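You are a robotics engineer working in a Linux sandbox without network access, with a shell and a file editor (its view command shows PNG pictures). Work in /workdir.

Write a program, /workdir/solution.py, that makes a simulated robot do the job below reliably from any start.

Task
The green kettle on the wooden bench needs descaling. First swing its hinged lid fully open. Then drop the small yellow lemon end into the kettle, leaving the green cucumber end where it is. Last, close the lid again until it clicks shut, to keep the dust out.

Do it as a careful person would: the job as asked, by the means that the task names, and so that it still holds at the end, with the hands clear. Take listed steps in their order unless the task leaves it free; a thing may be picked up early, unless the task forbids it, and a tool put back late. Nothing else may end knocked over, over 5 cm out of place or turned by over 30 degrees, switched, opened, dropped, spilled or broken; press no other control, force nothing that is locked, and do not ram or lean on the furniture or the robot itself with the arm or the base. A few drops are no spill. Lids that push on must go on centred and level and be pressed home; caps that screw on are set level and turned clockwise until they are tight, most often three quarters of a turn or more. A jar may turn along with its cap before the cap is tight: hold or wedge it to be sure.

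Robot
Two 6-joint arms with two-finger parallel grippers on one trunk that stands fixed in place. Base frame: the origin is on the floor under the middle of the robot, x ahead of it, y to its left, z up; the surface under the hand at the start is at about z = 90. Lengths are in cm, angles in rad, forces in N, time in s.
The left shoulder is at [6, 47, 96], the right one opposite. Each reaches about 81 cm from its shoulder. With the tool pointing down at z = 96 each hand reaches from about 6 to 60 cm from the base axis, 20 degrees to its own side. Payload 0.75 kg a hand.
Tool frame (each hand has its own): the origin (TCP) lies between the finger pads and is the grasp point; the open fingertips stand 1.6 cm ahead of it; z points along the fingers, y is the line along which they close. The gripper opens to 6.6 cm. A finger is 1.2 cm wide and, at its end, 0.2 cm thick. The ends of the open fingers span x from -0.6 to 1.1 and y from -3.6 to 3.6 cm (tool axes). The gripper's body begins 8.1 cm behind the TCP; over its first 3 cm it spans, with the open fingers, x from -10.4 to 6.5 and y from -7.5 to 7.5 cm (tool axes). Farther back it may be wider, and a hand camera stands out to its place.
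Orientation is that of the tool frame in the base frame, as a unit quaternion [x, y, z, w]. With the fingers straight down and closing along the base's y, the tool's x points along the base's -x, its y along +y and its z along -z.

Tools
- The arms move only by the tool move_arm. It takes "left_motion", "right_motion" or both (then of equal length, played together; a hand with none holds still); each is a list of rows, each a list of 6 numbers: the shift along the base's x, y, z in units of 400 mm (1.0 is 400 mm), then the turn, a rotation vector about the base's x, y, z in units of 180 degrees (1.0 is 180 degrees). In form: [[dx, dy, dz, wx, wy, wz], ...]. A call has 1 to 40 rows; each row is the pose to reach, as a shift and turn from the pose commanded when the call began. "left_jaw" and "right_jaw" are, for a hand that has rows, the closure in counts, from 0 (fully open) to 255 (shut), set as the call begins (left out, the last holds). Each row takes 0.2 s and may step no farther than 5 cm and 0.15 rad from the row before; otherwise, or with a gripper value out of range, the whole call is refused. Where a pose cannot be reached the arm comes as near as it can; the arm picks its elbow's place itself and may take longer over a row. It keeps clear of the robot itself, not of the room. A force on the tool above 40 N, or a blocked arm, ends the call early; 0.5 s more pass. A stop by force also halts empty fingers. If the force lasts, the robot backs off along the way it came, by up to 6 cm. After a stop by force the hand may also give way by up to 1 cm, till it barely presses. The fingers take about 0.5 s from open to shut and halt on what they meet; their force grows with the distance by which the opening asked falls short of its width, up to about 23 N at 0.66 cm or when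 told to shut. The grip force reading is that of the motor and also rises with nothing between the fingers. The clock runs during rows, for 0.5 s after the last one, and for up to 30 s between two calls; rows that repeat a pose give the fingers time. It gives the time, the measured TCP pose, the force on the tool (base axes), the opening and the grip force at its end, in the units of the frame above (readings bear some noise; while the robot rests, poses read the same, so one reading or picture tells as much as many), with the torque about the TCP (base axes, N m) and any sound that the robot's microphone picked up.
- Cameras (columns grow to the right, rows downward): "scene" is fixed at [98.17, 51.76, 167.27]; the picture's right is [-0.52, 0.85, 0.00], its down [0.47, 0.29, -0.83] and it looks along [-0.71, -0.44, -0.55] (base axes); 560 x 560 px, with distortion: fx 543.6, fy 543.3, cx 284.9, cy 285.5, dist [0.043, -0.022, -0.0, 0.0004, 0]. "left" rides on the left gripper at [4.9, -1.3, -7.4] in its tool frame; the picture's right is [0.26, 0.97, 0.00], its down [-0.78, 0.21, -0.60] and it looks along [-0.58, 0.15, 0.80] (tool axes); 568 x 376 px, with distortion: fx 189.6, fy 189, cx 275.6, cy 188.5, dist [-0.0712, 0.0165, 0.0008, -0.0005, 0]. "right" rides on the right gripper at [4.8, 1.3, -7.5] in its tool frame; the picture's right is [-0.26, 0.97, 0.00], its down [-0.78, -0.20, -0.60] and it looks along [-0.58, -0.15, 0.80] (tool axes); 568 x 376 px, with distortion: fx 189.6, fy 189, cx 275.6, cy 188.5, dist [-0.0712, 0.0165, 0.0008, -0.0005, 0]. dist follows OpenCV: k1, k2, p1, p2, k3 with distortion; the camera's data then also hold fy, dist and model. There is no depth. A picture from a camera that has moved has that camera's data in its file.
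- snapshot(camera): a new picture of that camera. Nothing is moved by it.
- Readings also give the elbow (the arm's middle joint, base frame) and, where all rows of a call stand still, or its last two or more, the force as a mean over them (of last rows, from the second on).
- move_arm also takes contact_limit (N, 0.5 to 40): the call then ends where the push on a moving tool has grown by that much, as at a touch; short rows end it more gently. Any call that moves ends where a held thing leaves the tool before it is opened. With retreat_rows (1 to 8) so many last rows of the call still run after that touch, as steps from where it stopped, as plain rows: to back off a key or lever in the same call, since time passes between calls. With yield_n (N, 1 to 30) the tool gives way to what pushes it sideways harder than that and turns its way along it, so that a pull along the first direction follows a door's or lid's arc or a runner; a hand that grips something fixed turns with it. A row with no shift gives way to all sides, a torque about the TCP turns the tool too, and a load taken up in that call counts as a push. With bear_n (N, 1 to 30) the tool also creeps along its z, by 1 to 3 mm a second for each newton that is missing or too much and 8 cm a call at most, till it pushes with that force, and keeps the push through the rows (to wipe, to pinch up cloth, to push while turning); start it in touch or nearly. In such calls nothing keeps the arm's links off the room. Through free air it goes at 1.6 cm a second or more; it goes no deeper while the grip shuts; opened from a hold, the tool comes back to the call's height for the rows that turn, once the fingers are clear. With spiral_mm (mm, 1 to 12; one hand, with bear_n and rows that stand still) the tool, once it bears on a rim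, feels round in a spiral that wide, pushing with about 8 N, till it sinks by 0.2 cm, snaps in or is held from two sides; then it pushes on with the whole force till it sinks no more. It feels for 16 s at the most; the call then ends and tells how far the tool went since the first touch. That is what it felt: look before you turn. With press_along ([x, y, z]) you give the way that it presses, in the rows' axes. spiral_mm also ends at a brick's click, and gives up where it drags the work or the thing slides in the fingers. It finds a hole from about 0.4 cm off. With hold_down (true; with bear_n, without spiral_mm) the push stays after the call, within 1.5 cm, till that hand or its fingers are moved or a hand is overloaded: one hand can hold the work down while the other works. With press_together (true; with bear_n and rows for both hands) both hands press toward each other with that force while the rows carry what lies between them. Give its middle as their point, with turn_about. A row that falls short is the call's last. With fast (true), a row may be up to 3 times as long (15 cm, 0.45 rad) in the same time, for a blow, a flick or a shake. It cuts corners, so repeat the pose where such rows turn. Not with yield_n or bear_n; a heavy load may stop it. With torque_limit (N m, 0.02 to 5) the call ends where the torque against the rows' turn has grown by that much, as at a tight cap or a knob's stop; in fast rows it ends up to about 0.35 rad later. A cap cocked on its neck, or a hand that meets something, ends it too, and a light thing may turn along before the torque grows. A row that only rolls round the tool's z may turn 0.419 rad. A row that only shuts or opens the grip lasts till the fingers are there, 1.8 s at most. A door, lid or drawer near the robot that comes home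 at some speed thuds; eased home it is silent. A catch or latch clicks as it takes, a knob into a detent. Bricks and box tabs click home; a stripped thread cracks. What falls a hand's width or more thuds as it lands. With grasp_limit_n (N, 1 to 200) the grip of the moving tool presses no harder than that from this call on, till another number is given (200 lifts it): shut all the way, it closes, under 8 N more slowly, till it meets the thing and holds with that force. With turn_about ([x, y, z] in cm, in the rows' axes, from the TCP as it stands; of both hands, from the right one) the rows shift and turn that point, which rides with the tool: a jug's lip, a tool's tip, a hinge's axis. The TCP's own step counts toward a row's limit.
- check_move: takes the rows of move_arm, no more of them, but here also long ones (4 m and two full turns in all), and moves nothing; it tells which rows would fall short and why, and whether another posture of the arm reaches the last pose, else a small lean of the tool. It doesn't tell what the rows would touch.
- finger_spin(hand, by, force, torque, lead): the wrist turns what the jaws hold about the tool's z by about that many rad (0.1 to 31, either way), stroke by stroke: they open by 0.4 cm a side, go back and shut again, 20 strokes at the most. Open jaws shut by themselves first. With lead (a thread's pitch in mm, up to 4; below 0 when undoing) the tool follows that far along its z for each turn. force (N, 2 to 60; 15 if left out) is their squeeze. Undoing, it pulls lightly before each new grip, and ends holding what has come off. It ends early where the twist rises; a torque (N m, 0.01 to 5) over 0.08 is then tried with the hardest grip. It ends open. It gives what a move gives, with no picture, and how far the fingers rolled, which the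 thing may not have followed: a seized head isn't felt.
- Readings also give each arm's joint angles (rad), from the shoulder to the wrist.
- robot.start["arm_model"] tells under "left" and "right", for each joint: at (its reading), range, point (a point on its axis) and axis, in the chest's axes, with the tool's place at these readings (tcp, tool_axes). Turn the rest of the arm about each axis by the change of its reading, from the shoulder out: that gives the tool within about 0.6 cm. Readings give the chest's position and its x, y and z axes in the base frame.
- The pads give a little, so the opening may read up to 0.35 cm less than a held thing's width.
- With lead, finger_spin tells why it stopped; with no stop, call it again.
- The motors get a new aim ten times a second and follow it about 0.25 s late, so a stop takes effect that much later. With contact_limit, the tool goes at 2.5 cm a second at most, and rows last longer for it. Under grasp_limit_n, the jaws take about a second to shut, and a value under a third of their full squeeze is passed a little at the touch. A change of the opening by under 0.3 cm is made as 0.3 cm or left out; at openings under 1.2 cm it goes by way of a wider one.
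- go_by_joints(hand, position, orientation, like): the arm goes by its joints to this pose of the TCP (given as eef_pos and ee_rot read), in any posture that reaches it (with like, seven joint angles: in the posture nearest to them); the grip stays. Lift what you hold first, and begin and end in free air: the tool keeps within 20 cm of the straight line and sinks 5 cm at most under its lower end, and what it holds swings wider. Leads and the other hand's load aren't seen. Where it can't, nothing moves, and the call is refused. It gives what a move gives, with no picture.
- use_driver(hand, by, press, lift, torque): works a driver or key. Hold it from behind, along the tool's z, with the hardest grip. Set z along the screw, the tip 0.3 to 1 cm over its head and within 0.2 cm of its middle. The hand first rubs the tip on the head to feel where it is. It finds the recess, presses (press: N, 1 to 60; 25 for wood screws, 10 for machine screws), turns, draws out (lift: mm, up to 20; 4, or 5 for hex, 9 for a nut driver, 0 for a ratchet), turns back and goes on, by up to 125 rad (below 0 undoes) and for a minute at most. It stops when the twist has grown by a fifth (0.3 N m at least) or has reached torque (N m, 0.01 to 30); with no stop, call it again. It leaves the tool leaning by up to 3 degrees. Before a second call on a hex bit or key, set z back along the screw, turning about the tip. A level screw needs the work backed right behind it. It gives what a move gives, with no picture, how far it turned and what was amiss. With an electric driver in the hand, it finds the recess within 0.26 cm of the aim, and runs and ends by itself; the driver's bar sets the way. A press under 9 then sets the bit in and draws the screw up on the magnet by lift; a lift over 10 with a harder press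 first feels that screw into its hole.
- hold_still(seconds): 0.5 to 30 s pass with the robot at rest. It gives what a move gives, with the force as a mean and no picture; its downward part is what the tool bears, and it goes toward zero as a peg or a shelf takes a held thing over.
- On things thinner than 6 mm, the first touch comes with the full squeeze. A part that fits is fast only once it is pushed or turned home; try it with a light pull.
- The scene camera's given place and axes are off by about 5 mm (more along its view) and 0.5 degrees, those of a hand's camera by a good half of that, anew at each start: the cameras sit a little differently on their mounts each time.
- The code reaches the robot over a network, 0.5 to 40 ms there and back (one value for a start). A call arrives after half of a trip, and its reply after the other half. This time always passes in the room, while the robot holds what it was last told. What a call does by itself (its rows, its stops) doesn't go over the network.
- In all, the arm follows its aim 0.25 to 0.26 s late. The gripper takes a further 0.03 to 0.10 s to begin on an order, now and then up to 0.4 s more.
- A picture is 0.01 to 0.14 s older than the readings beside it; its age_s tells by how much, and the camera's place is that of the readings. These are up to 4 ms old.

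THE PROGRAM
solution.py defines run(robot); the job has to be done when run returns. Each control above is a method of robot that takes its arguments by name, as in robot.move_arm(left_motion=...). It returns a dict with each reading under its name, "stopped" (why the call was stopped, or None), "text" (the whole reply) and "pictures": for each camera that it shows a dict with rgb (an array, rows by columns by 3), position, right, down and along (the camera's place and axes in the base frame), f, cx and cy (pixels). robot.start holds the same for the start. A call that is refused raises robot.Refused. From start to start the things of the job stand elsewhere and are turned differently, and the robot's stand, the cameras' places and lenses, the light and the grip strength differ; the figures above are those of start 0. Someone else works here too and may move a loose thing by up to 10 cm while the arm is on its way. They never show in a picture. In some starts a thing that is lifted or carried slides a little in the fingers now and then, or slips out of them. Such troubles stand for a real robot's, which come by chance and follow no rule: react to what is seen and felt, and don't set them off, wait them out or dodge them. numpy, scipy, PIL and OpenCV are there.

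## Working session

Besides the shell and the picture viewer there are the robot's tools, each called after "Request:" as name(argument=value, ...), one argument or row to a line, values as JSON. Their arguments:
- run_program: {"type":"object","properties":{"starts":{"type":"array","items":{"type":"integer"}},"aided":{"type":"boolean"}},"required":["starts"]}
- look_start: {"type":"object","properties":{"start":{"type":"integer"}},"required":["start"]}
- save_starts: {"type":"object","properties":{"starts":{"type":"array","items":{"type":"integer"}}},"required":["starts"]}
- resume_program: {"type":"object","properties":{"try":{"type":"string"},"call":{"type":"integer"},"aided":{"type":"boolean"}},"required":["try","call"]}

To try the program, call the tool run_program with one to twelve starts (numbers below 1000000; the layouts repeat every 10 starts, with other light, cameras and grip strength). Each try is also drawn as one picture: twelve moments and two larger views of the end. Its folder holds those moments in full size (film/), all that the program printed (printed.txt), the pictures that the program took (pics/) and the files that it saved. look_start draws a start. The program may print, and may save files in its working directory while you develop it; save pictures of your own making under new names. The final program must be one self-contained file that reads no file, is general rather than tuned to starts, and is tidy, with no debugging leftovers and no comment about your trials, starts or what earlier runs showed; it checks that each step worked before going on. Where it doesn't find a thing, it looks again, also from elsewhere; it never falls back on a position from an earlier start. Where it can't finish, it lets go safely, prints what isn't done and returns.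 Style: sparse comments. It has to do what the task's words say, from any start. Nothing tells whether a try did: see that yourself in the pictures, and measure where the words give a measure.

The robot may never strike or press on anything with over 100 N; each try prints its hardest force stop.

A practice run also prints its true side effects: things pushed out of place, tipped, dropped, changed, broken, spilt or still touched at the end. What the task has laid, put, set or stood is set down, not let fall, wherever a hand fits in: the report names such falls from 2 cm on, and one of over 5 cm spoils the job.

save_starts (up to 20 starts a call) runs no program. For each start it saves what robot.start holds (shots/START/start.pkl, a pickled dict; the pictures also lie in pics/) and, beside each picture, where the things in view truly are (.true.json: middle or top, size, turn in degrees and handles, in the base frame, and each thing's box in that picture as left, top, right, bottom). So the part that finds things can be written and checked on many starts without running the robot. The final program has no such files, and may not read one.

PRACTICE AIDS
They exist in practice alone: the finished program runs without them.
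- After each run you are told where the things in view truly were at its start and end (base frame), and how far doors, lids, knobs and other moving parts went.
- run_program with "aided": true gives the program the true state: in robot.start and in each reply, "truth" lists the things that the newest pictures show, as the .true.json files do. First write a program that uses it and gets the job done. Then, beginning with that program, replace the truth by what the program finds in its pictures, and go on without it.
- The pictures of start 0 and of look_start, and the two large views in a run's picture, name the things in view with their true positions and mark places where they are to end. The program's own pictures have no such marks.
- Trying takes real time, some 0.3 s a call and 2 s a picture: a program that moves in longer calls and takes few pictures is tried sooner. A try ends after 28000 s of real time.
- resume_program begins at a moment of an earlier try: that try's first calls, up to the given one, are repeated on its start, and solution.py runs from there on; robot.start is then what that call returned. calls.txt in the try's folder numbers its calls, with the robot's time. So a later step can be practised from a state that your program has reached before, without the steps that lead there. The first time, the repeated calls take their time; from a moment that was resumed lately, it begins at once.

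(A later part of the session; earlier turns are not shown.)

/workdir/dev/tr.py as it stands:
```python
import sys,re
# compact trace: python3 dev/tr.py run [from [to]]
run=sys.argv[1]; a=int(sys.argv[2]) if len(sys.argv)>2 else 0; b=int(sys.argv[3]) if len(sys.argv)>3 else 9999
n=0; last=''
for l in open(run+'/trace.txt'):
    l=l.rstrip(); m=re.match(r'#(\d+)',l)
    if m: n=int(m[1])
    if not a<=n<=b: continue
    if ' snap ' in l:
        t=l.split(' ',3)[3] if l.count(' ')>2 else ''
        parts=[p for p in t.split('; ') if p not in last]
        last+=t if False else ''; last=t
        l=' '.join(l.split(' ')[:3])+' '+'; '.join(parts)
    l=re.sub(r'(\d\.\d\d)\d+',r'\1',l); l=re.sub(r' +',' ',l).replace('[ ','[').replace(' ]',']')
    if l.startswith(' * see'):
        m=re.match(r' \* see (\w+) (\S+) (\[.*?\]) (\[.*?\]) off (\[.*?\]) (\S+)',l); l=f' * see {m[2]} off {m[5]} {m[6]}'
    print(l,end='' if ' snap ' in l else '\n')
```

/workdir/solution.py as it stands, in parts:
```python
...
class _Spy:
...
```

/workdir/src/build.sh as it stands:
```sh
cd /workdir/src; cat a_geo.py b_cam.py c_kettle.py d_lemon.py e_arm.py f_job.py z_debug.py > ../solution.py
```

Request:
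run_program(
  starts=[11,13,15,16,17,18,19,20,21,22],
  aided=true,
)

```text
start 11: the program ran to its end; ended at 155 s after 104 calls; force stops 0; side effects: none; picture: runs/020_start11/film.png
truly, at the start (base frame, cm): kettle lid middle [46.6, -1.0, 109.9], turned to -0.0 degrees (shut 0.0, open 82.0); lemon end middle [41.4, 31.5, 90.9], turned 61.0 degrees; kettle middle [49.4, -1.0, 99.8], turned 0.0 degrees; coffee bean tin middle [39.0, 61.0, 95.0], turned -90.0 degrees; cucumber end middle [46.5, 32.0, 90.9], turned 90.0 degrees; kitchen scale tare button middle [56.4, 53.5, 91.9], slid to -0.0 (shut 0.0, open 0.2); pasta drying rack middle [37.0, -79.0, 105.0], turned 0.0 degrees; washed lettuce leaf middle [59.0, -44.8, 92.7], turned 1.0 degrees; washed lettuce leaf middle [59.0, -52.6, 92.7], turned 7.0 degrees; beech board middle [59.0, -45.0, 90.7], turned -90.0 degrees; washed lettuce leaf middle [59.0, -37.0, 92.7], turned -5.0 degrees; orange half middle [63.0, 38.0, 93.0], turned 90.0 degrees; orange half middle [63.0, 30.0, 93.0], turned 90.0 degrees; kitchen scale middle [65.0, 59.0, 90.9], turned -90.0 degrees
truly, at the end (base frame, cm): kettle lid middle [46.5, -0.9, 109.9], turned to -0.0 degrees (shut 0.0, open 82.0); lemon end middle [46.5, -1.7, 92.3], turned 54.0 degrees; kettle middle [49.3, -0.9, 99.8], turned 1.0 degrees; kettle switch middle [51.9, -10.5, 92.2], turned to 0.0 degrees (shut 0.0, open 14.0); pasta dough piece middle [54.5, -25.5, 90.8], turned -95.0 degrees; pasta dough piece middle [54.5, -15.0, 90.8], turned -86.0 degrees; cucumber end middle [46.5, 32.0, 90.9], turned 90.0 degrees; juice glass middle [59.0, 19.5, 94.8], turned -90.0 degrees; ground beef ball middle [67.2, -17.0,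 92.8], turned -97.0 degrees; ground beef ball middle [69.6, -21.6, 92.9], turned -103.0 degrees; lid middle [73.0, 19.5, 110.3], turned -90.0 degrees; small plate middle [70.0, -18.0, 90.9], turned -90.0 degrees; beech board middle [59.0, -45.0, 90.7], turned -90.0 degrees; ground beef ball middle [72.6, -17.3, 92.5], turned -78.0 degrees; orange half middle [63.0, 30.0, 93.0], turned 90.0 degrees; soda bottle middle [73.0, 19.5, 100.4], turned -90.0 degrees
truly, parts that move: kettle lid turns from 0 (shut) to 82 (open) degrees: -0 at the start, -0 to 82 on the way, -0 at the end; kitchen scale tare button slides from 0 (shut) to 2 (open) mm: -0 at the start, -0 to -0 on the way, -0 at the end; coffee mill wheel turns from 0 (shut) to 360 (open) degrees: -0 at the start, -0 to -0 on the way, -0 at the end; citrus press ram slides from 0 (shut) to 94 (open) mm: 0 at the start, 0 to 0 on the way, 0 at the end; patty press handle turns from 0 (shut) to 104 (open) degrees: -0 at the start, -0 to -0 on the way, -0 at the end; kettle switch turns from 0 (shut) to 14 (open) degrees: -0 at the start, -0 to -0 on the way, 0 at the end

start 13: the program ran to its end; ended at 152 s after 104 calls; force stops 1, the hardest at 40 N; side effects: none; picture: runs/020_start13/film.png
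truly, at the start (base frame, cm): kettle lid middle [46.6, -1.0, 109.9], turned to -0.0 degrees (shut 0.0, open 82.0); lemon end middle [30.6, 9.9, 90.9], turned 4.0 degrees; kettle middle [49.4, -1.0, 99.8], turned 0.0 degrees; coffee bean tin middle [39.0, 61.0, 95.0], turned -90.0 degrees; cucumber end middle [40.0, 25.5, 90.9], turned 90.0 degrees; kitchen scale tare button middle [56.4, 53.5, 91.9], slid to -0.0 (shut 0.0, open 0.2); pasta drying rack middle [37.0, -79.0, 105.0], turned 0.0 degrees; washed lettuce leaf middle [59.0, -44.8, 92.7], turned 1.0 degrees; washed lettuce leaf middle [59.0, -52.6, 92.7], turned 7.0 degrees; beech board middle [59.0, -45.0, 90.7], turned -90.0 degrees; washed lettuce leaf middle [59.0, -37.0, 92.7], turned -5.0 degrees; pasta dough piece middle [54.5, -25.5, 90.8], turned -95.0 degrees; orange half middle [63.0, 38.0, 93.0], turned 90.0 degrees; orange half middle [63.0, 30.0, 93.0], turned 90.0 degrees; kitchen scale middle [65.0, 59.0, 90.9], turned -90.0 degrees
truly, at the end (base frame, cm): kettle lid middle [46.5, -1.1, 109.9], turned to -0.0 degrees (shut 0.0, open 82.0); lemon end middle [45.9, -1.3, 92.3], turned 15.0 degrees; kettle middle [49.3, -1.3, 99.8], turned -2.0 degrees; kettle switch middle [51.4, -11.0, 92.2], turned to 0.0 degrees (shut 0.0, open 14.0); pasta dough piece middle [54.5, -15.0, 90.8], turned -86.0 degrees; pasta dough piece middle [54.5, -25.5, 90.8], turned -95.0 degrees; juice glass middle [59.0, 19.5, 94.8], turned -90.0 degrees; washed lettuce leaf middle [59.0, -37.0, 92.7], turned -5.0 degrees; ground beef ball middle [67.2, -17.0, 92.8], turned -97.0 degrees; ground beef ball middle [69.6, -21.6, 92.9], turned -103.0 degrees; lid middle [73.0, 19.5, 110.3], turned -90.0 degrees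; orange half middle [63.0, 30.0, 93.0], turned 90.0 degrees; small plate middle [70.0, -18.0, 90.9], turned -90.0 degrees; beech board middle [59.0, -45.0, 90.7], turned -90.0 degrees; soda bottle middle [73.0, 19.5, 100.4], turned -90.0 degrees
truly, parts that move: kettle lid turns from 0 (shut) to 82 (open) degrees: -0 at the start, -0 to 82 on the way, -0 at the end; kitchen scale tare button slides from 0 (shut) to 2 (open) mm: -0 at the start, -0 to -0 on the way, -0 at the end; kettle switch turns from 0 (shut) to 14 (open) degrees: -0 at the start, -0 to -0 on the way, 0 at the end; patty press handle turns from 0 (shut) to 104 (open) degrees: -0 at the start, -0 to -0 on the way, -0 at the end; pasta thickness dial turns from 0 (shut) to 150 (open) degrees: 0 at the start, 0 to 0 on the way, 0 at the end; soda maker head turns from 0 (shut) to 100 (open) degrees: 99.9 at the start, 99.9 to 99.9 on the way, 99.9 at the end

start 15: the program ran to its end; ended at 160 s after 110 calls; force stops 1, the hardest at 40 N; side effects: none; picture: runs/020_start15/film.png
truly, at the start (base frame, cm): kettle lid middle [46.6, 4.0, 109.9], turned to -0.0 degrees (shut 0.0, open 82.0); lemon end middle [35.9, 28.2, 90.9], turned 5.0 degrees; kettle middle [49.4, 4.0, 99.8], turned 0.0 degrees; cucumber end middle [40.0, 50.8, 90.9], turned 90.0 degrees; coffee bean tin middle [39.0, 66.0, 95.0], turned -90.0 degrees; pasta drying rack middle [37.0, -74.0, 105.0], turned 0.0 degrees; washed lettuce leaf middle [59.0, -47.6, 92.7], turned 7.0 degrees; kitchen scale tare button middle [56.4, 58.5, 91.9], slid to -0.0 (shut 0.0, open 0.2); washed lettuce leaf middle [59.0, -39.8, 92.7], turned 1.0 degrees; beech board middle [59.0, -40.0, 90.7], turned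 -90.0 degrees; washed lettuce leaf middle [59.0, -32.0, 92.7], turned -5.0 degrees; orange half middle [63.0, 43.0, 93.0], turned 90.0 degrees; orange half middle [63.0, 35.0, 93.0], turned 90.0 degrees; juice glass middle [59.0, 24.5, 94.8], turned -90.0 degrees; pasta dough piece middle [54.5, -20.5, 90.8], turned -95.0 degrees
truly, at the end (base frame, cm): kettle lid middle [46.7, 3.9, 109.9], turned to -0.0 degrees (shut 0.0, open 82.0); kettle middle [49.5, 3.9, 99.8], turned 0.0 degrees; kettle switch middle [51.9, -5.7, 92.2], turned to 0.0 degrees (shut 0.0, open 14.0); juice glass middle [59.0, 24.5, 94.8], turned -90.0 degrees; pasta dough piece middle [54.5, -10.0, 90.8], turned -86.0 degrees; lid middle [73.0, 24.5, 110.3], turned -90.0 degrees; pasta dough piece middle [54.5, -20.5, 90.8], turned -95.0 degrees; ground beef ball middle [67.2, -12.0, 92.8], turned -97.0 degrees; washed lettuce leaf middle [59.0, -32.0, 92.7], turned -5.0 degrees; soda bottle middle [73.0, 24.5, 100.4], turned -90.0 degrees; ground beef ball middle [69.6, -16.6, 92.9], turned -103.0 degrees; cucumber end middle [40.0, 50.8, 90.9], turned 90.0 degrees; orange half middle [63.0, 43.0, 93.0], turned 90.0 degrees; patty press handle middle [76.9, 10.0, 103.7], turned to -0.0 degrees (shut 0.0, open 104.0); patty press middle [67.0, 10.0, 91.8], turned -90.0 degrees; small plate middle [70.0, -13.0, 90.9], turned -90.0 degrees
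truly, parts that move: kettle lid turns from 0 (shut) to 82 (open) degrees: -0 at the start, -0 to 82 on the way, -0 at the end; kitchen scale tare button slides from 0 (shut) to 2 (open) mm: -0 at the start, -0 to -0 on the way, -0 at the end; citrus press ram slides from 0 (shut) to 94 (open) mm: 0 at the start, 0 to 0 on the way, 0 at the end; coffee mill wheel turns from 0 (shut) to 360 (open) degrees: -0 at the start, -0 to -0 on the way, -0 at the end; patty press handle turns from 0 (shut) to 104 (open) degrees: -0 at the start, -0 to -0 on the way, -0 at the end; kettle switch turns from 0 (shut) to 14 (open) degrees: -0 at the start, -0 to -0 on the way, 0 at the end

start 16: the program ran to its end; ended at 156 s after 108 calls; force stops 0; side effects: none; picture: runs/020_start16/film.png
truly, at the start (base frame, cm): kettle lid middle [46.6, -1.0, 109.9], turned to -0.0 degrees (shut 0.0, open 82.0); lemon end middle [29.3, 16.5, 90.9], turned 112.0 degrees; kettle middle [49.4, -1.0, 99.8], turned 0.0 degrees; coffee bean tin middle [39.0, 61.0, 95.0], turned -90.0 degrees; cucumber end middle [34.3, 32.0, 90.9], turned 90.0 degrees; kitchen scale tare button middle [56.4, 53.5, 91.9], slid to -0.0 (shut 0.0, open 0.2); pasta drying rack middle [37.0, -79.0, 105.0], turned 0.0 degrees; washed lettuce leaf middle [59.0, -44.8, 92.7], turned 1.0 degrees; washed lettuce leaf middle [59.0, -52.6, 92.7], turned 7.0 degrees; beech board middle [59.0, -45.0, 90.7], turned -90.0 degrees; washed lettuce leaf middle [59.0, -37.0, 92.7], turned -5.0 degrees; pasta dough piece middle [54.5, -25.5, 90.8], turned -95.0 degrees; orange half middle [63.0, 38.0, 93.0], turned 90.0 degrees; orange half middle [63.0, 30.0, 93.0], turned 90.0 degrees; kitchen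 scale middle [65.0, 59.0, 90.9], turned -90.0 degrees
truly, at the end (base frame, cm): kettle lid middle [46.6, -1.0, 109.9], turned to -0.0 degrees (shut 0.0, open 82.0); lemon end middle [45.7, -1.1, 92.3], turned 107.0 degrees; kettle middle [49.4, -1.1, 99.8], turned 0.0 degrees; kettle switch middle [51.8, -10.7, 92.2], turned to 0.0 degrees (shut 0.0, open 14.0); cucumber end middle [34.3, 32.0, 90.9], turned 90.0 degrees; pasta dough piece middle [54.5, -15.0, 90.8], turned -86.0 degrees; pasta dough piece middle [54.5, -25.5, 90.8], turned -95.0 degrees; juice glass middle [59.0, 19.5, 94.8], turned -90.0 degrees; washed lettuce leaf middle [59.0, -37.0, 92.7], turned -5.0 degrees; ground beef ball middle [67.2, -17.0, 92.8], turned -97.0 degrees; ground beef ball middle [69.6, -21.6, 92.9], turned -103.0 degrees; lid middle [73.0, 19.5, 110.3], turned -90.0 degrees; small plate middle [70.0, -18.0, 90.9], turned -90.0 degrees; orange half middle [63.0, 30.0, 93.0], turned 90.0 degrees; washed lettuce leaf middle [59.0, -44.8, 92.7], turned 1.0 degrees; ground beef ball middle [72.6, -17.3, 92.5], turned -78.0 degrees
truly, parts that move: kettle lid turns from 0 (shut) to 82 (open) degrees: -0 at the start, -0 to 82 on the way, -0 at the end; kitchen scale tare button slides from 0 (shut) to 2 (open) mm: -0 at the start, -0 to -0 on the way, -0 at the end; kettle switch turns from 0 (shut) to 14 (open) degrees: -0 at the start, -0 to -0 on the way, 0 at the end; patty press handle turns from 0 (shut) to 104 (open) degrees: -0 at the start, -0 to -0 on the way, -0 at the end; soda maker head turns from 0 (shut) to 100 (open) degrees: 99.9 at the start, 99.9 to 99.9 on the way, 99.9 at the end; pasta thickness dial turns from 0 (shut) to 150 (open) degrees: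 0 at the start, 0 to 0 on the way, 0 at the end; front pasta drum turns from 0 (shut) to 360 (open) degrees: -0 at the start, -0 to -0 on the way, -0 at the end

start 17: the program ran to its end; ended at 152 s after 106 calls; force stops 2, the hardest at 40 N; side effects: none; picture: runs/020_start17/film.png
truly, at the start (base frame, cm): kettle lid middle [46.6, -1.0, 109.9], turned to -0.0 degrees (shut 0.0, open 82.0); lemon end middle [40.2, 16.5, 90.9], turned -96.0 degrees; kettle middle [49.4, -1.0, 99.8], turned 0.0 degrees; coffee bean tin middle [39.0, 61.0, 95.0], turned -90.0 degrees; cucumber end middle [40.0, 25.4, 90.9], turned 90.0 degrees; kitchen scale tare button middle [56.4, 53.5, 91.9], slid to -0.0 (shut 0.0, open 0.2); pasta drying rack middle [37.0, -79.0, 105.0], turned 0.0 degrees; washed lettuce leaf middle [59.0, -44.8, 92.7], turned 1.0 degrees; washed lettuce leaf middle [59.0, -52.6, 92.7], turned 7.0 degrees; beech board middle [59.0, -45.0, 90.7], turned -90.0 degrees; washed lettuce leaf middle [59.0, -37.0, 92.7], turned -5.0 degrees; orange half middle [63.0, 38.0, 93.0], turned 90.0 degrees; pasta dough piece middle [54.5, -25.5, 90.8], turned -95.0 degrees; orange half middle [63.0, 30.0, 93.0], turned 90.0 degrees; kitchen scale middle [65.0, 59.0, 90.9], turned -90.0 degrees
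truly, at the end (base frame, cm): kettle lid middle [46.6, -1.0, 109.9], turned to -0.0 degrees (shut 0.0, open 82.0); lemon end middle [46.1, -2.5, 92.3], turned -115.0 degrees; kettle middle [49.4, -1.1, 99.8], turned -1.0 degrees; cucumber end middle [40.0, 25.4, 90.9], turned 90.0 degrees; kettle switch middle [51.7, -10.7, 92.2], turned to 0.0 degrees (shut 0.0, open 14.0); pasta dough piece middle [54.5, -15.0, 90.8], turned -86.0 degrees; pasta dough piece middle [54.5, -25.5, 90.8], turned -95.0 degrees; juice glass middle [59.0, 19.5, 94.8], turned -90.0 degrees; washed lettuce leaf middle [59.0, -37.0, 92.7], turned -5.0 degrees; ground beef ball middle [67.2, -17.0, 92.8], turned -97.0 degrees; ground beef ball middle [69.6, -21.6, 92.9], turned -103.0 degrees; lid middle [73.0, 19.5, 110.3], turned -90.0 degrees; orange half middle [63.0, 30.0, 93.0], turned 90.0 degrees; washed lettuce leaf middle [59.0, -44.8, 92.7], turned 1.0 degrees; small plate middle [70.0, -18.0, 90.9], turned -90.0 degrees; ground beef ball middle [72.6, -17.3, 92.5], turned -78.0 degrees
truly, parts that move: kettle lid turns from 0 (shut) to 82 (open) degrees: -0 at the start, -0 to 82 on the way, -0 at the end; kitchen scale tare button slides from 0 (shut) to 2 (open) mm: -0 at the start, -0 to -0 on the way, -0 at the end; kettle switch turns from 0 (shut) to 14 (open) degrees: -0 at the start, -0 to -0 on the way, 0 at the end; patty press handle turns from 0 (shut) to 104 (open) degrees: -0 at the start, -0 to -0 on the way, -0 at the end; soda maker head turns from 0 (shut) to 100 (open) degrees: 99.9 at the start, 99.9 to 99.9 on the way, 99.9 at the end

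start 18: the program ran to its end; ended at 160 s after 111 calls; force stops 3, the hardest at 40 N; side effects: none; picture: runs/020_start18/film.png
truly, at the start (base frame, cm): kettle lid middle [46.6, 4.0, 109.9], turned to -0.0 degrees (shut 0.0, open 82.0); lemon end middle [38.6, 15.3, 90.9], turned -13.0 degrees; kettle middle [49.4, 4.0, 99.8], turned 0.0 degrees; cucumber end middle [31.1, 37.0, 90.9], turned 90.0 degrees; coffee bean tin middle [39.0, 66.0, 95.0], turned -90.0 degrees; pasta drying rack middle [37.0, -74.0, 105.0], turned 0.0 degrees; washed lettuce leaf middle [59.0, -47.6, 92.7], turned 7.0 degrees; kitchen scale tare button middle [56.4, 58.5, 91.9], slid to -0.0 (shut 0.0, open 0.2); washed lettuce leaf middle [59.0, -39.8, 92.7], turned 1.0 degrees; beech board middle [59.0, -40.0, 90.7], turned -90.0 degrees; washed lettuce leaf middle [59.0, -32.0, 92.7], turned -5.0 degrees; orange half middle [63.0, 43.0, 93.0], turned 90.0 degrees; orange half middle [63.0, 35.0, 93.0], turned 90.0 degrees; juice glass middle [59.0, 24.5, 94.8], turned -90.0 degrees; pasta dough piece middle [54.5, -20.5, 90.8], turned -95.0 degrees
truly, at the end (base frame, cm): kettle lid middle [46.8, 4.0, 109.9], turned to -0.0 degrees (shut 0.0, open 82.0); kettle middle [49.6, 3.9, 99.8], turned -1.0 degrees; kettle switch middle [51.8, -5.8, 92.2], turned to 0.0 degrees (shut 0.0, open 14.0); juice glass middle [59.0, 24.5, 94.8], turned -90.0 degrees; pasta dough piece middle [54.5, -10.0, 90.8], turned -86.0 degrees; lid middle [73.0, 24.5, 110.3], turned -90.0 degrees; cucumber end middle [31.1, 37.0, 90.9], turned 90.0 degrees; pasta dough piece middle [54.5, -20.5, 90.8], turned -95.0 degrees; ground beef ball middle [67.2, -12.0,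 92.8], turned -97.0 degrees; washed lettuce leaf middle [59.0, -32.0, 92.7], turned -5.0 degrees; soda bottle middle [73.0, 24.5, 100.4], turned -90.0 degrees; ground beef ball middle [69.6, -16.6, 92.9], turned -103.0 degrees; orange half middle [63.0, 43.0, 93.0], turned 90.0 degrees; patty press handle middle [76.9, 10.0, 103.7], turned to -0.0 degrees (shut 0.0, open 104.0); small plate middle [70.0, -13.0, 90.9], turned -90.0 degrees; patty press middle [67.0, 10.0, 91.8], turned -90.0 degrees
truly, parts that move: kettle lid turns from 0 (shut) to 82 (open) degrees: -0 at the start, -0 to 82 on the way, -0 at the end; kitchen scale tare button slides from 0 (shut) to 2 (open) mm: -0 at the start, -0 to -0 on the way, -0 at the end; patty press handle turns from 0 (shut) to 104 (open) degrees: -0 at the start, -0 to -0 on the way, -0 at the end; kettle switch turns from 0 (shut) to 14 (open) degrees: -0 at the start, -0 to -0 on the way, 0 at the end

start 19: the program ran to its end; ended at 166 s after 116 calls; force stops 2, the hardest at 40 N; side effects: none; picture: runs/020_start19/film.png
truly, at the start (base frame, cm): kettle lid middle [46.6, -1.0, 109.9], turned to -0.0 degrees (shut 0.0, open 82.0); lemon end middle [32.9, 23.5, 90.9], turned -166.0 degrees; kettle middle [49.4, -1.0, 99.8], turned 0.0 degrees; coffee bean tin middle [39.0, 61.0, 95.0], turned -90.0 degrees; cucumber end middle [40.0, 28.4, 90.9], turned 90.0 degrees; kitchen scale tare button middle [56.4, 53.5, 91.9], slid to -0.0 (shut 0.0, open 0.2); pasta drying rack middle [37.0, -79.0, 105.0], turned 0.0 degrees; washed lettuce leaf middle [59.0, -44.8, 92.7], turned 1.0 degrees; washed lettuce leaf middle [59.0, -52.6, 92.7], turned 7.0 degrees; beech board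 middle [59.0, -45.0, 90.7], turned -90.0 degrees; washed lettuce leaf middle [59.0, -37.0, 92.7], turned -5.0 degrees; orange half middle [63.0, 38.0, 93.0], turned 90.0 degrees; orange half middle [63.0, 30.0, 93.0], turned 90.0 degrees; kitchen scale middle [65.0, 59.0, 90.9], turned -90.0 degrees
truly, at the end (base frame, cm): kettle lid middle [46.6, -1.1, 109.9], turned to -0.0 degrees (shut 0.0, open 82.0); lemon end middle [45.7, -1.1, 92.3], turned 179.0 degrees; kettle middle [49.4, -1.2, 99.8], turned -1.0 degrees; cucumber end middle [40.0, 28.4, 90.9], turned 90.0 degrees; kettle switch middle [51.7, -10.8, 92.2], turned to 0.0 degrees (shut 0.0, open 14.0); pasta dough piece middle [54.5, -25.5, 90.8], turned -95.0 degrees; pasta dough piece middle [54.5, -15.0, 90.8], turned -86.0 degrees; juice glass middle [59.0, 19.5, 94.8], turned -90.0 degrees; ground beef ball middle [67.2, -17.0, 92.8], turned -97.0 degrees; ground beef ball middle [69.6, -21.6, 92.9], turned -103.0 degrees; lid middle [73.0, 19.5, 110.3], turned -90.0 degrees; orange half middle [63.0, 30.0, 93.0], turned 90.0 degrees; small plate middle [70.0, -18.0, 90.9], turned -90.0 degrees; beech board middle [59.0, -45.0, 90.7], turned -90.0 degrees; ground beef ball middle [72.6, -17.3, 92.5], turned -78.0 degrees; soda bottle middle [73.0, 19.5, 100.4], turned -90.0 degrees
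truly, parts that move: kettle lid turns from 0 (shut) to 82 (open) degrees: -0 at the start, -0 to 82 on the way, -0 at the end; kitchen scale tare button slides from 0 (shut) to 2 (open) mm: -0 at the start, -0 to -0 on the way, -0 at the end; coffee mill wheel turns from 0 (shut) to 360 (open) degrees: -0 at the start, -0 to -0 on the way, -0 at the end; citrus press ram slides from 0 (shut) to 94 (open) mm: 0 at the start, 0 to 0 on the way, 0 at the end; kettle switch turns from 0 (shut) to 14 (open) degrees: -0 at the start, -0 to -0 on the way, 0 at the end; patty press handle turns from 0 (shut) to 104 (open) degrees: -0 at the start, -0 to -0 on the way, -0 at the end; pasta thickness dial turns from 0 (shut) to 150 (open) degrees: 0 at the start, 0 to 0 on the way, 0 at the end; front pasta drum turns from 0 (shut) to 360 (open) degrees: -0 at the start, -0 to -0 on the way, -0 at the end

start 20: the program ran to its end; ended at 155 s after 110 calls; force stops 2, the hardest at 40 N; side effects: none; picture: runs/020_start20/film.png
truly, at the start (base frame, cm): kettle lid middle [46.6, -1.0, 109.9], turned to -0.0 degrees (shut 0.0, open 82.0); lemon end middle [46.9, 11.2, 90.9], turned -73.0 degrees; kettle middle [49.4, -1.0, 99.8], turned 0.0 degrees; coffee bean tin middle [39.0, 61.0, 95.0], turned -90.0 degrees; cucumber end middle [40.0, 35.2, 90.9], turned 90.0 degrees; kitchen scale tare button middle [56.4, 53.5, 91.9], slid to -0.0 (shut 0.0, open 0.2); pasta drying rack middle [37.0, -79.0, 105.0], turned 0.0 degrees; washed lettuce leaf middle [59.0, -44.8, 92.7], turned 1.0 degrees; washed lettuce leaf middle [59.0, -52.6, 92.7], turned 7.0 degrees; beech board middle [59.0, -45.0, 90.7], turned -90.0 degrees; washed lettuce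 leaf middle [59.0, -37.0, 92.7], turned -5.0 degrees; pasta dough piece middle [54.5, -25.5, 90.8], turned -95.0 degrees; orange half middle [63.0, 38.0, 93.0], turned 90.0 degrees; orange half middle [63.0, 30.0, 93.0], turned 90.0 degrees; kitchen scale middle [65.0, 59.0, 90.9], turned -90.0 degrees
truly, at the end (base frame, cm): kettle lid middle [46.7, -0.9, 109.9], turned to -0.0 degrees (shut 0.0, open 82.0); lemon end middle [43.6, 1.0, 92.3], turned 177.0 degrees; kettle middle [49.5, -1.0, 99.8], turned 0.0 degrees; kettle switch middle [51.9, -10.6, 92.2], turned to 0.0 degrees (shut 0.0, open 14.0); pasta dough piece middle [54.5, -25.5, 90.8], turned -95.0 degrees; pasta dough piece middle [54.5, -15.0, 90.8], turned -86.0 degrees; cucumber end middle [40.0, 35.2, 90.9], turned 90.0 degrees; juice glass middle [59.0, 19.5, 94.8], turned -90.0 degrees; washed lettuce leaf middle [59.0, -37.0, 92.7], turned -5.0 degrees; ground beef ball middle [67.2, -17.0, 92.8], turned -97.0 degrees; ground beef ball middle [69.6, -21.6, 92.9], turned -103.0 degrees; lid middle [73.0, 19.5, 110.3], turned -90.0 degrees; washed lettuce leaf middle [59.0, -44.8, 92.7], turned 1.0 degrees; small plate middle [70.0, -18.0, 90.9], turned -90.0 degrees; ground beef ball middle [72.6, -17.3, 92.5], turned -78.0 degrees; beech board middle [59.0, -45.0, 90.7], turned -90.0 degrees
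truly, parts that move: kettle lid turns from 0 (shut) to 82 (open) degrees: -0 at the start, -0 to 82 on the way, -0 at the end; kitchen scale tare button slides from 0 (shut) to 2 (open) mm: -0 at the start, -0 to -0 on the way, -0 at the end; kettle switch turns from 0 (shut) to 14 (open) degrees: -0 at the start, -0 to -0 on the way, 0 at the end; patty press handle turns from 0 (shut) to 104 (open) degrees: -0 at the start, -0 to -0 on the way, -0 at the end

start 21: the program ran to its end; ended at 150 s after 104 calls; force stops 0; side effects: none; picture: runs/020_start21/film.png
truly, at the start (base frame, cm): kettle lid middle [46.6, -1.0, 109.9], turned to -0.0 degrees (shut 0.0, open 82.0); lemon end middle [41.4, 31.5, 90.9], turned 61.0 degrees; kettle middle [49.4, -1.0, 99.8], turned 0.0 degrees; coffee bean tin middle [39.0, 61.0, 95.0], turned -90.0 degrees; cucumber end middle [46.5, 32.0, 90.9], turned 90.0 degrees; kitchen scale tare button middle [56.4, 53.5, 91.9], slid to -0.0 (shut 0.0, open 0.2); pasta drying rack middle [37.0, -79.0, 105.0], turned 0.0 degrees; washed lettuce leaf middle [59.0, -44.8, 92.7], turned 1.0 degrees; washed lettuce leaf middle [59.0, -52.6, 92.7], turned 7.0 degrees; beech board middle [59.0, -45.0, 90.7], turned -90.0 degrees; washed lettuce leaf middle [59.0, -37.0, 92.7], turned -5.0 degrees; pasta dough piece middle [54.5, -25.5, 90.8], turned -95.0 degrees; orange half middle [63.0, 38.0, 93.0], turned 90.0 degrees; orange half middle [63.0, 30.0, 93.0], turned 90.0 degrees; kitchen scale middle [65.0, 59.0, 90.9], turned -90.0 degrees
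truly, at the end (base frame, cm): kettle lid middle [46.5, -1.0, 109.9], turned to -0.0 degrees (shut 0.0, open 82.0); lemon end middle [45.3, -0.7, 92.3], turned 26.0 degrees; kettle middle [49.3, -1.1, 99.8], turned -1.0 degrees; kettle switch middle [51.6, -10.8, 92.2], turned to 0.0 degrees (shut 0.0, open 14.0); pasta dough piece middle [54.5, -25.5, 90.8], turned -95.0 degrees; pasta dough piece middle [54.5, -15.0, 90.8], turned -86.0 degrees; cucumber end middle [46.5, 32.0, 90.9], turned 90.0 degrees; juice glass middle [59.0, 19.5, 94.8], turned -90.0 degrees; washed lettuce leaf middle [59.0, -37.0, 92.7], turned -5.0 degrees; ground beef ball middle [67.2, -17.0, 92.8], turned -97.0 degrees; ground beef ball middle [69.6, -21.6, 92.9], turned -103.0 degrees; lid middle [73.0, 19.5, 110.3], turned -90.0 degrees; washed lettuce leaf middle [59.0, -44.8, 92.7], turned 1.0 degrees; orange half middle [63.0, 30.0, 93.0], turned 90.0 degrees; small plate middle [70.0, -18.0, 90.9], turned -90.0 degrees; beech board middle [59.0, -45.0, 90.7], turned -90.0 degrees
truly, parts that move: kettle lid turns from 0 (shut) to 82 (open) degrees: -0 at the start, -0 to 82 on the way, -0 at the end; kitchen scale tare button slides from 0 (shut) to 2 (open) mm: -0 at the start, -0 to -0 on the way, -0 at the end; kettle switch turns from 0 (shut) to 14 (open) degrees: -0 at the start, -0 to -0 on the way, 0 at the end; patty press handle turns from 0 (shut) to 104 (open) degrees: -0 at the start, -0 to -0 on the way, -0 at the end

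start 22: the program ran to its end; ended at 157 s after 110 calls; force stops 1, the hardest at 40 N; side effects: none; picture: runs/020_start22/film.png
truly, at the start (base frame, cm): kettle lid middle [46.6, 4.0, 109.9], turned to -0.0 degrees (shut 0.0, open 82.0); lemon end middle [34.4, 18.2, 90.9], turned -87.0 degrees; kettle middle [49.4, 4.0, 99.8], turned 0.0 degrees; coffee bean tin middle [39.0, 66.0, 95.0], turned -90.0 degrees; cucumber end middle [40.0, 30.0, 90.9], turned 90.0 degrees; pasta drying rack middle [37.0, -74.0, 105.0], turned 0.0 degrees; washed lettuce leaf middle [59.0, -47.6, 92.7], turned 7.0 degrees; kitchen scale tare button middle [56.4, 58.5, 91.9], slid to -0.0 (shut 0.0, open 0.2); washed lettuce leaf middle [59.0, -39.8, 92.7], turned 1.0 degrees; beech board middle [59.0, -40.0, 90.7], turned -90.0 degrees; orange half middle [63.0, 43.0, 93.0], turned 90.0 degrees; orange half middle [63.0, 35.0, 93.0], turned 90.0 degrees; juice glass middle [59.0, 24.5, 94.8], turned -90.0 degrees
truly, at the end (base frame, cm): kettle lid middle [46.6, 4.0, 109.9], turned to -0.0 degrees (shut 0.0, open 82.0); kettle middle [49.5, 4.0, 99.8], turned 1.0 degrees; kettle switch middle [51.9, -5.6, 92.2], turned to 0.0 degrees (shut 0.0, open 14.0); juice glass middle [59.0, 24.5, 94.8], turned -90.0 degrees; pasta dough piece middle [54.5, -10.0, 90.8], turned -86.0 degrees; pasta dough piece middle [54.5, -20.5, 90.8], turned -95.0 degrees; lid middle [73.0, 24.5, 110.3], turned -90.0 degrees; orange half middle [63.0, 35.0, 93.0], turned 90.0 degrees; ground beef ball middle [67.2, -12.0, 92.8], turned -97.0 degrees; washed lettuce leaf middle [59.0, -32.0, 92.7], turned -5.0 degrees; soda bottle middle [73.0, 24.5, 100.4], turned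 -90.0 degrees; ground beef ball middle [69.6, -16.6, 92.9], turned -103.0 degrees; orange half middle [63.0, 43.0, 93.0], turned 90.0 degrees; small plate middle [70.0, -13.0, 90.9], turned -90.0 degrees; patty press handle middle [76.9, 10.0, 103.7], turned to -0.0 degrees (shut 0.0, open 104.0); ground beef ball middle [72.6, -12.3, 92.5], turned -78.0 degrees
truly, parts that move: kettle lid turns from 0 (shut) to 82 (open) degrees: -0 at the start, -0 to 82 on the way, -0 at the end; kitchen scale tare button slides from 0 (shut) to 2 (open) mm: -0 at the start, -0 to -0 on the way, -0 at the end; citrus press ram slides from 0 (shut) to 94 (open) mm: 0 at the start, 0 to 0 on the way, 0 at the end; coffee mill wheel turns from 0 (shut) to 360 (open) degrees: -0 at the start, -0 to -0 on the way, -0 at the end; patty press handle turns from 0 (shut) to 104 (open) degrees: -0 at the start, -0 to -0 on the way, -0 at the end; kettle switch turns from 0 (shut) to 14 (open) degrees: -0 at the start, -0 to -0 on the way, 0 at the end
```

```bash
cd /workdir; python3 dev/sum.py runs/020_*
```

```text
020_start11 n=104 minmatch 0.51 minlead 0.08 | search scene 0.0 0.72; knob [0.43 -0.1 -0.28] 1.94; pull 16 5.0 1.94; ease to 2; grasp [0. 0.1 0.14] 2.5; in hand 0.89; #69thud; inside 0.42; ajar angle 3.0; #98click; press 8; final angle 0.0 
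020_start13 n=104 minmatch 0.51 minlead 0.07 | search scene 0.0 0.69; knob [-0.5 0.33 -0.02] 1.84; pull 14 3.5 1.84; ease to 2; #36STOP(40N); grasp [-0.46 -0.02 -0.03] 2.53; in hand 0.73; inside 0.59; ajar angle 3.0; #98click; press 12; final angle 0.0 
020_start15 n=110 minmatch 0.52 minlead 0.06 | search scene 0.0 0.71; knob [0.47 0.19 -0.15] 1.79; pull 14 3.1 1.79; ease to 3; #37STOP(40N); grasp [0.05 -0.17 -0.04] 2.72; in hand 0.84; #71thud; inside 0.38; ajar angle 2.5; #104click; press 12; final angle 0.0 
020_start16 n=108 minmatch 0.52 minlead 0.12 | search scene 0.0 0.69; knob [0.27 0. -0.17] 1.76; pull 18 3.5 1.76; ease to 2; grasp [0.03 0.1 0.1] 2.54; in hand 0.89; #71thud; inside 0.84; ajar angle 3.0; #102click; press 16; final angle 0.0 
020_start17 n=106 minmatch 0.50 minlead 0.10 | search scene 0.0 0.69; #15STOP(40N); knob [-0.48 -0.09 0.1] 1.89; pull 14 3.2 1.89; ease to 2; #38STOP(40N); grasp [-0.13 0.1 0.04] 2.51; in hand 0.79; #70thud; inside 0.45; ajar angle 3.0; #100click; press 12; final angle 0.0 
020_start18 n=111 minmatch 0.46 minlead 0.08 | search scene 0.0 0.74; knob [1.25 0.45 -0.11] 1.7; pull 16 3.8 1.7; ease to 2; #33STOP(40N); #36STOP(40N); #39STOP(40N); grasp [-0.5 0.07 -0.1] 2.58; in hand 0.54; inside 0.49; ajar angle 3.0; #105click; press 8; final angle 0.0 
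020_start19 n=116 minmatch 0.50 minlead 0.08 | search scene 0.0 0.67; knob [-0.16 0.26 -0.1] 1.9; pull 18 3.5 1.9; ease to 2; #42STOP(40N); #45STOP(40N); grasp [0.07 -0.21 0.06] 2.58; in hand 0.84; #79thud; inside 0.82; ajar angle 2.5; #110click; press 16; final angle 0.0 
020_start20 n=110 minmatch 0.52 minlead 0.09 | search scene 0.0 0.68; knob [0.22 -0.24 0.04] 1.79; pull 20 3.1 1.79; ease to 2; #37STOP(40N); #40STOP(40N); grasp [-0.37 0.03 0.02] 2.54; in hand 0.65; #74thud; inside 1.00; ajar angle 2.5; #104click; press 12; final angle -0.5 
020_start21 n=104 minmatch 0.47 minlead 0.08 | search scene 0.0 0.64; knob [0.43 -0.02 -0.18] 1.84; pull 16 3.0 1.84; ease to 2; grasp [0.06 0.3 -0.01] 2.42; in hand 0.87; #68thud; inside 0.92; ajar angle 2.5; #98click; press 12; final angle 0.0 
020_start22 n=110 minmatch 0.51 minlead 0.11 | search scene 0.0 0.70; knob [0.55 0.19 -0.07] 1.78; pull 14 2.9 1.78; ease to 4; #36STOP(40N); grasp [-0.03 -0.22 -0.01] 2.68; in hand 0.89; #71thud; inside 0.58; ajar angle 2.5; #104click; press 12; final angle 0.0 
```

```bash
cd /workdir; python3 dev/tr.py runs/020_start17 8 30 | cut -c1-220; grep -h holder runs/02*/trace.txt runs/019*/trace.txt | tr '\n' ' '
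```

```text
#8 go_b l [41.11 14.74 120.33] F [2. 0. 6.] op 6.59
#9 snap left lid -0.0; lem [40.2, 16.5, 90.9] -96.0; ket [49.4, -1.0, 99.8] 0.0 * see 0.0 off [-0.81 0.51 -0.44] 0.68/0.56
#10 snap left  * see 0.0 off [-0.02 0.13 -0.07] 0.68/0.56
#11 move l [43.4 3.09 115.91] F [-14. 12. -6.] op 6.59
#12 snap left  * see 0.0 off [0.12 -0.06 0.23] 0.57/0.57
#13 move l [39.52 -1.19 112.8] F [-2. 3. 1.] op 0.0
#14 move l [39.42 -1.44 109.92] F [4. -0. 9.] op 0.0
#15 move l [39.83 -1.19 109.97] F [0. 2. -0.] op 0.97 stopped in row 5 (left hand): the force on the tool passed its limit at 40 N (the readings are from after the stop); the commanded pose is now the measured one
 * holder [-6.11 0.18 20.34]
#16 move r [46.07 -11.88 121.29] F [-20. -8. -8.] op 6.59
 * resync True [2.86 11.59 0. -22.1 -6.02 -10.9 4.32]
#17 go_b r [46.18 -11.84 121.04] F [1. 0. 5.] op 6.59
#18 snap right ket [49.4, -1.1, 99.8] 0.0 * see 0.0 off [0.95 -0.5 0.13] 0.59/0.59
#19 move r [45.47 -3.97 117.41] F [-20. -11. -5.] op 6.59
#20 snap right  * see 0.0 off [-0.03 -0.2 -0.27] 0.53/0.53
#21 move r [45.13 -0.8 114.95] F [-20. -13. -5.] op 3.81
#22 move r [45.09 -0.77 112.42] F [9. 3. 10.] op 3.78
#23 move r [44.94 -0.72 112.51] F [3. -2. 9.] op 1.89
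 * knob [-0.48 -0.09 0.1] 1.89
#24 move l [39.53 -1.28 109.93] F [9. -7. 25.] op 0.0
#25 move r [44.77 -0.73 112.48] F [-15. -8. -9.] op 1.89
 * pull 10 -0.4 1.89
#26 move r [44.81 -0.72 112.5] F [-3. -5. -5.] op 1.89
 * pull 12 -0.2 1.89
#27 move r [44.86 -0.76 112.96] F [-19. -12. -11.] op 1.89
 * pull 14 3.2 1.89
#28 move r [45.48 -0.82 114.34] F [-20. -10. -4.] op 1.89
 * ease to 2
#29 move r [46.17 -1.06 115.48] F [-16. -10. -3.] op 1.97
#30 move r [48.37 -1.14 117.39] F [-1. -5. 1.] op 1.94
 * swing 40 40.7 56.22 1.94
  * holder [-6.39 -0.07 20.52]   * holder [-6.46 -0.05 20.35]   * holder [-6.54 -0.04 20.06]   * holder [-6.47  0.02 19.23]   * holder [-6.11  0.18 20.34]   * holder [-6.32  0.16 18.98]   * holder [-6.6  -0.05 19.73]   * holder [-6.58  0.06 20.31]   * holder [-6.47  0.01 20.02]   * holder [-6.49 -0.03 20.43]   * holder [-6.57  0.07 20.33]   * holder [-6.48 -0.07 20.73]   * holder [-6.71 -0.11 19.72]   * holder [-6.45  0.03 20.37]   * holder [-6.49  0.   19.37]   * holder [-6.43  0.05 19.94] 
```

View /workdir/runs/020_start17/film.png

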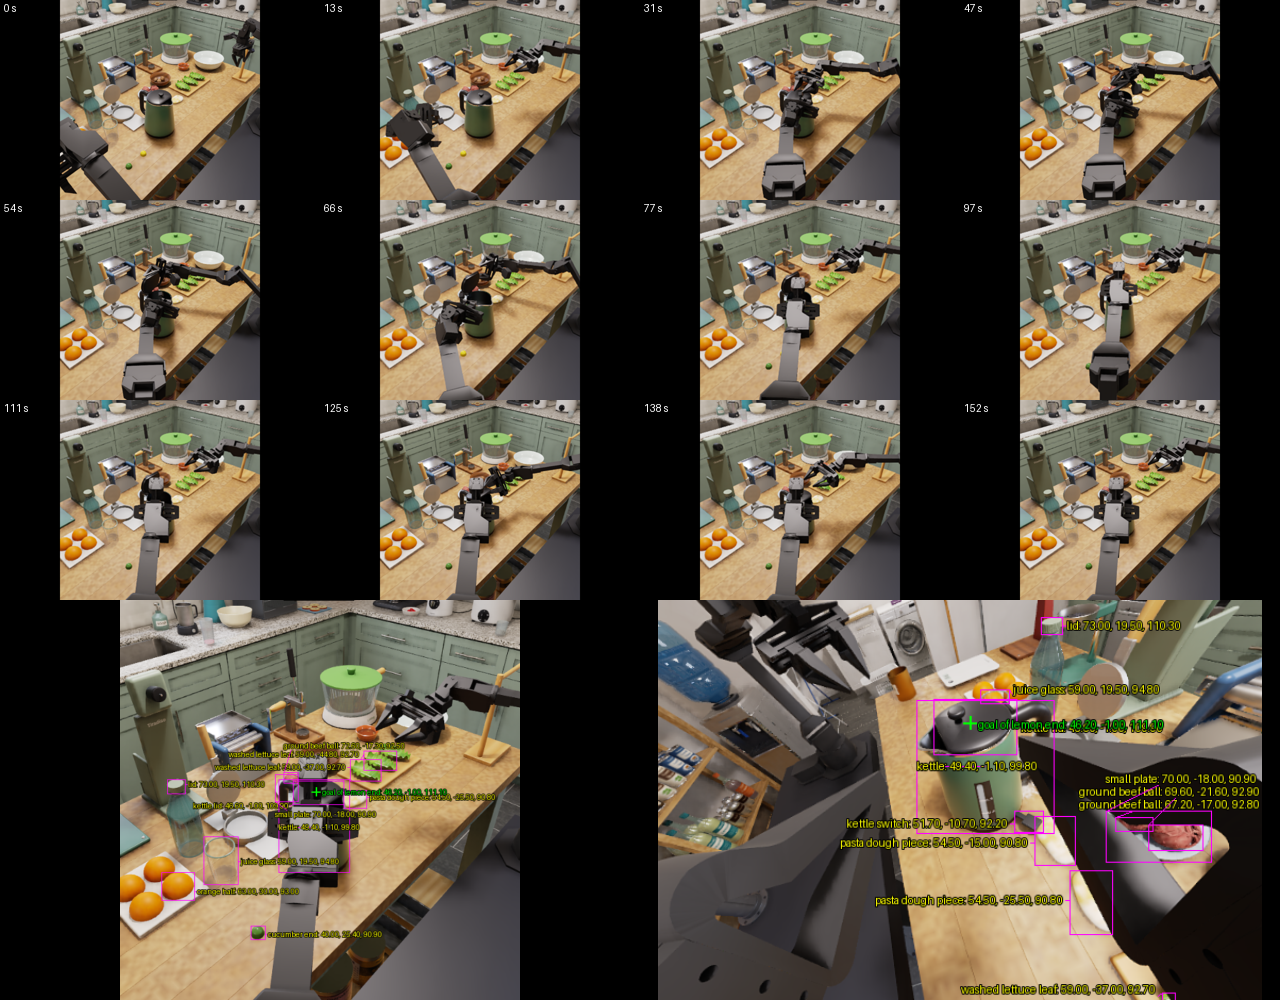

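```bash
cd /workdir; for r in runs/01[4-9]* runs/02*; do n=$(grep -oE "lem \[[-0-9., ]*90\.[0-9]\]" $r/trace.txt | uniq | tr '\n' ' '); c=$(echo $n | grep -o lem | wc -l); [ $c -gt 1 ] && echo $r $n; done; grep -l "left the tool" runs/*/trace.txt
```

```text
runs/018_start3 lem [30.6, 9.9, 90.9] lem [30.6, 10.2, 90.9]
runs/015_start0/trace.txt
runs/016_start1/trace.txt
runs/016_start2/trace.txt
runs/018_start3/trace.txt
```

```bash
cd /workdir; cat > src/y_fault.py <<'EOF'


# ======== dev only: injected faults ========
import random as _rnd
_armed = [None]
_plan = {}
_dbg0 = dbg
def dbg(*a):
    _dbg0(*a)
    if a[0] == 'in hand' and 'slip' in _plan: _armed[0] = _plan.pop('slip')
    if a[0] == 'swing' and a[1] == 40 and 'knob' in _plan: _armed[0] = _plan.pop('knob')
_get0 = _Spy.__getattr__
def _get(s, k):
    g = _get0(s, k)
    if k != 'move_arm': return g
    def h(**a):
        if _armed[0] is None: return g(**a)
        if _armed[0] > 1:
            _armed[0] -= 1; return g(**a)
        f, _armed[0] = _armed[0], None
        n = 'left' if 'left_motion' in a else 'right'
        rows = a[n + '_motion']; a[n + '_motion'] = rows[:max(1, int(f * (len(rows) - 2)))]
        g(**a)
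        g(**{n + '_motion': [[0] * 6] * 3, n + '_jaw': 60})
        r = dict(g(**{n + '_motion': [[0] * 6] * 6, n + '_jaw': 255}))
        _dbg0('INJECTED slip', round(f, 2))
        r['stopped'] = 'the held thing left the tool'
        return r
    return h
_Spy.__getattr__ = _get
_run1 = run
def run(robot):
    R = _rnd.Random(str(robot.start['pictures']['scene']['position']))
    _plan['slip'] = R.choice([0.3, 0.5, 0.7, 1.0, 1.0, 1.3, 1.5])
    if R.random() < 0.5: _plan['knob'] = R.uniform(0.3, 1)
    _dbg0('plan', _plan)
    _run1(robot)
EOF
sh src/build.sh; cat src/y_fault.py >> solution.py
```

```text
(no output)
```

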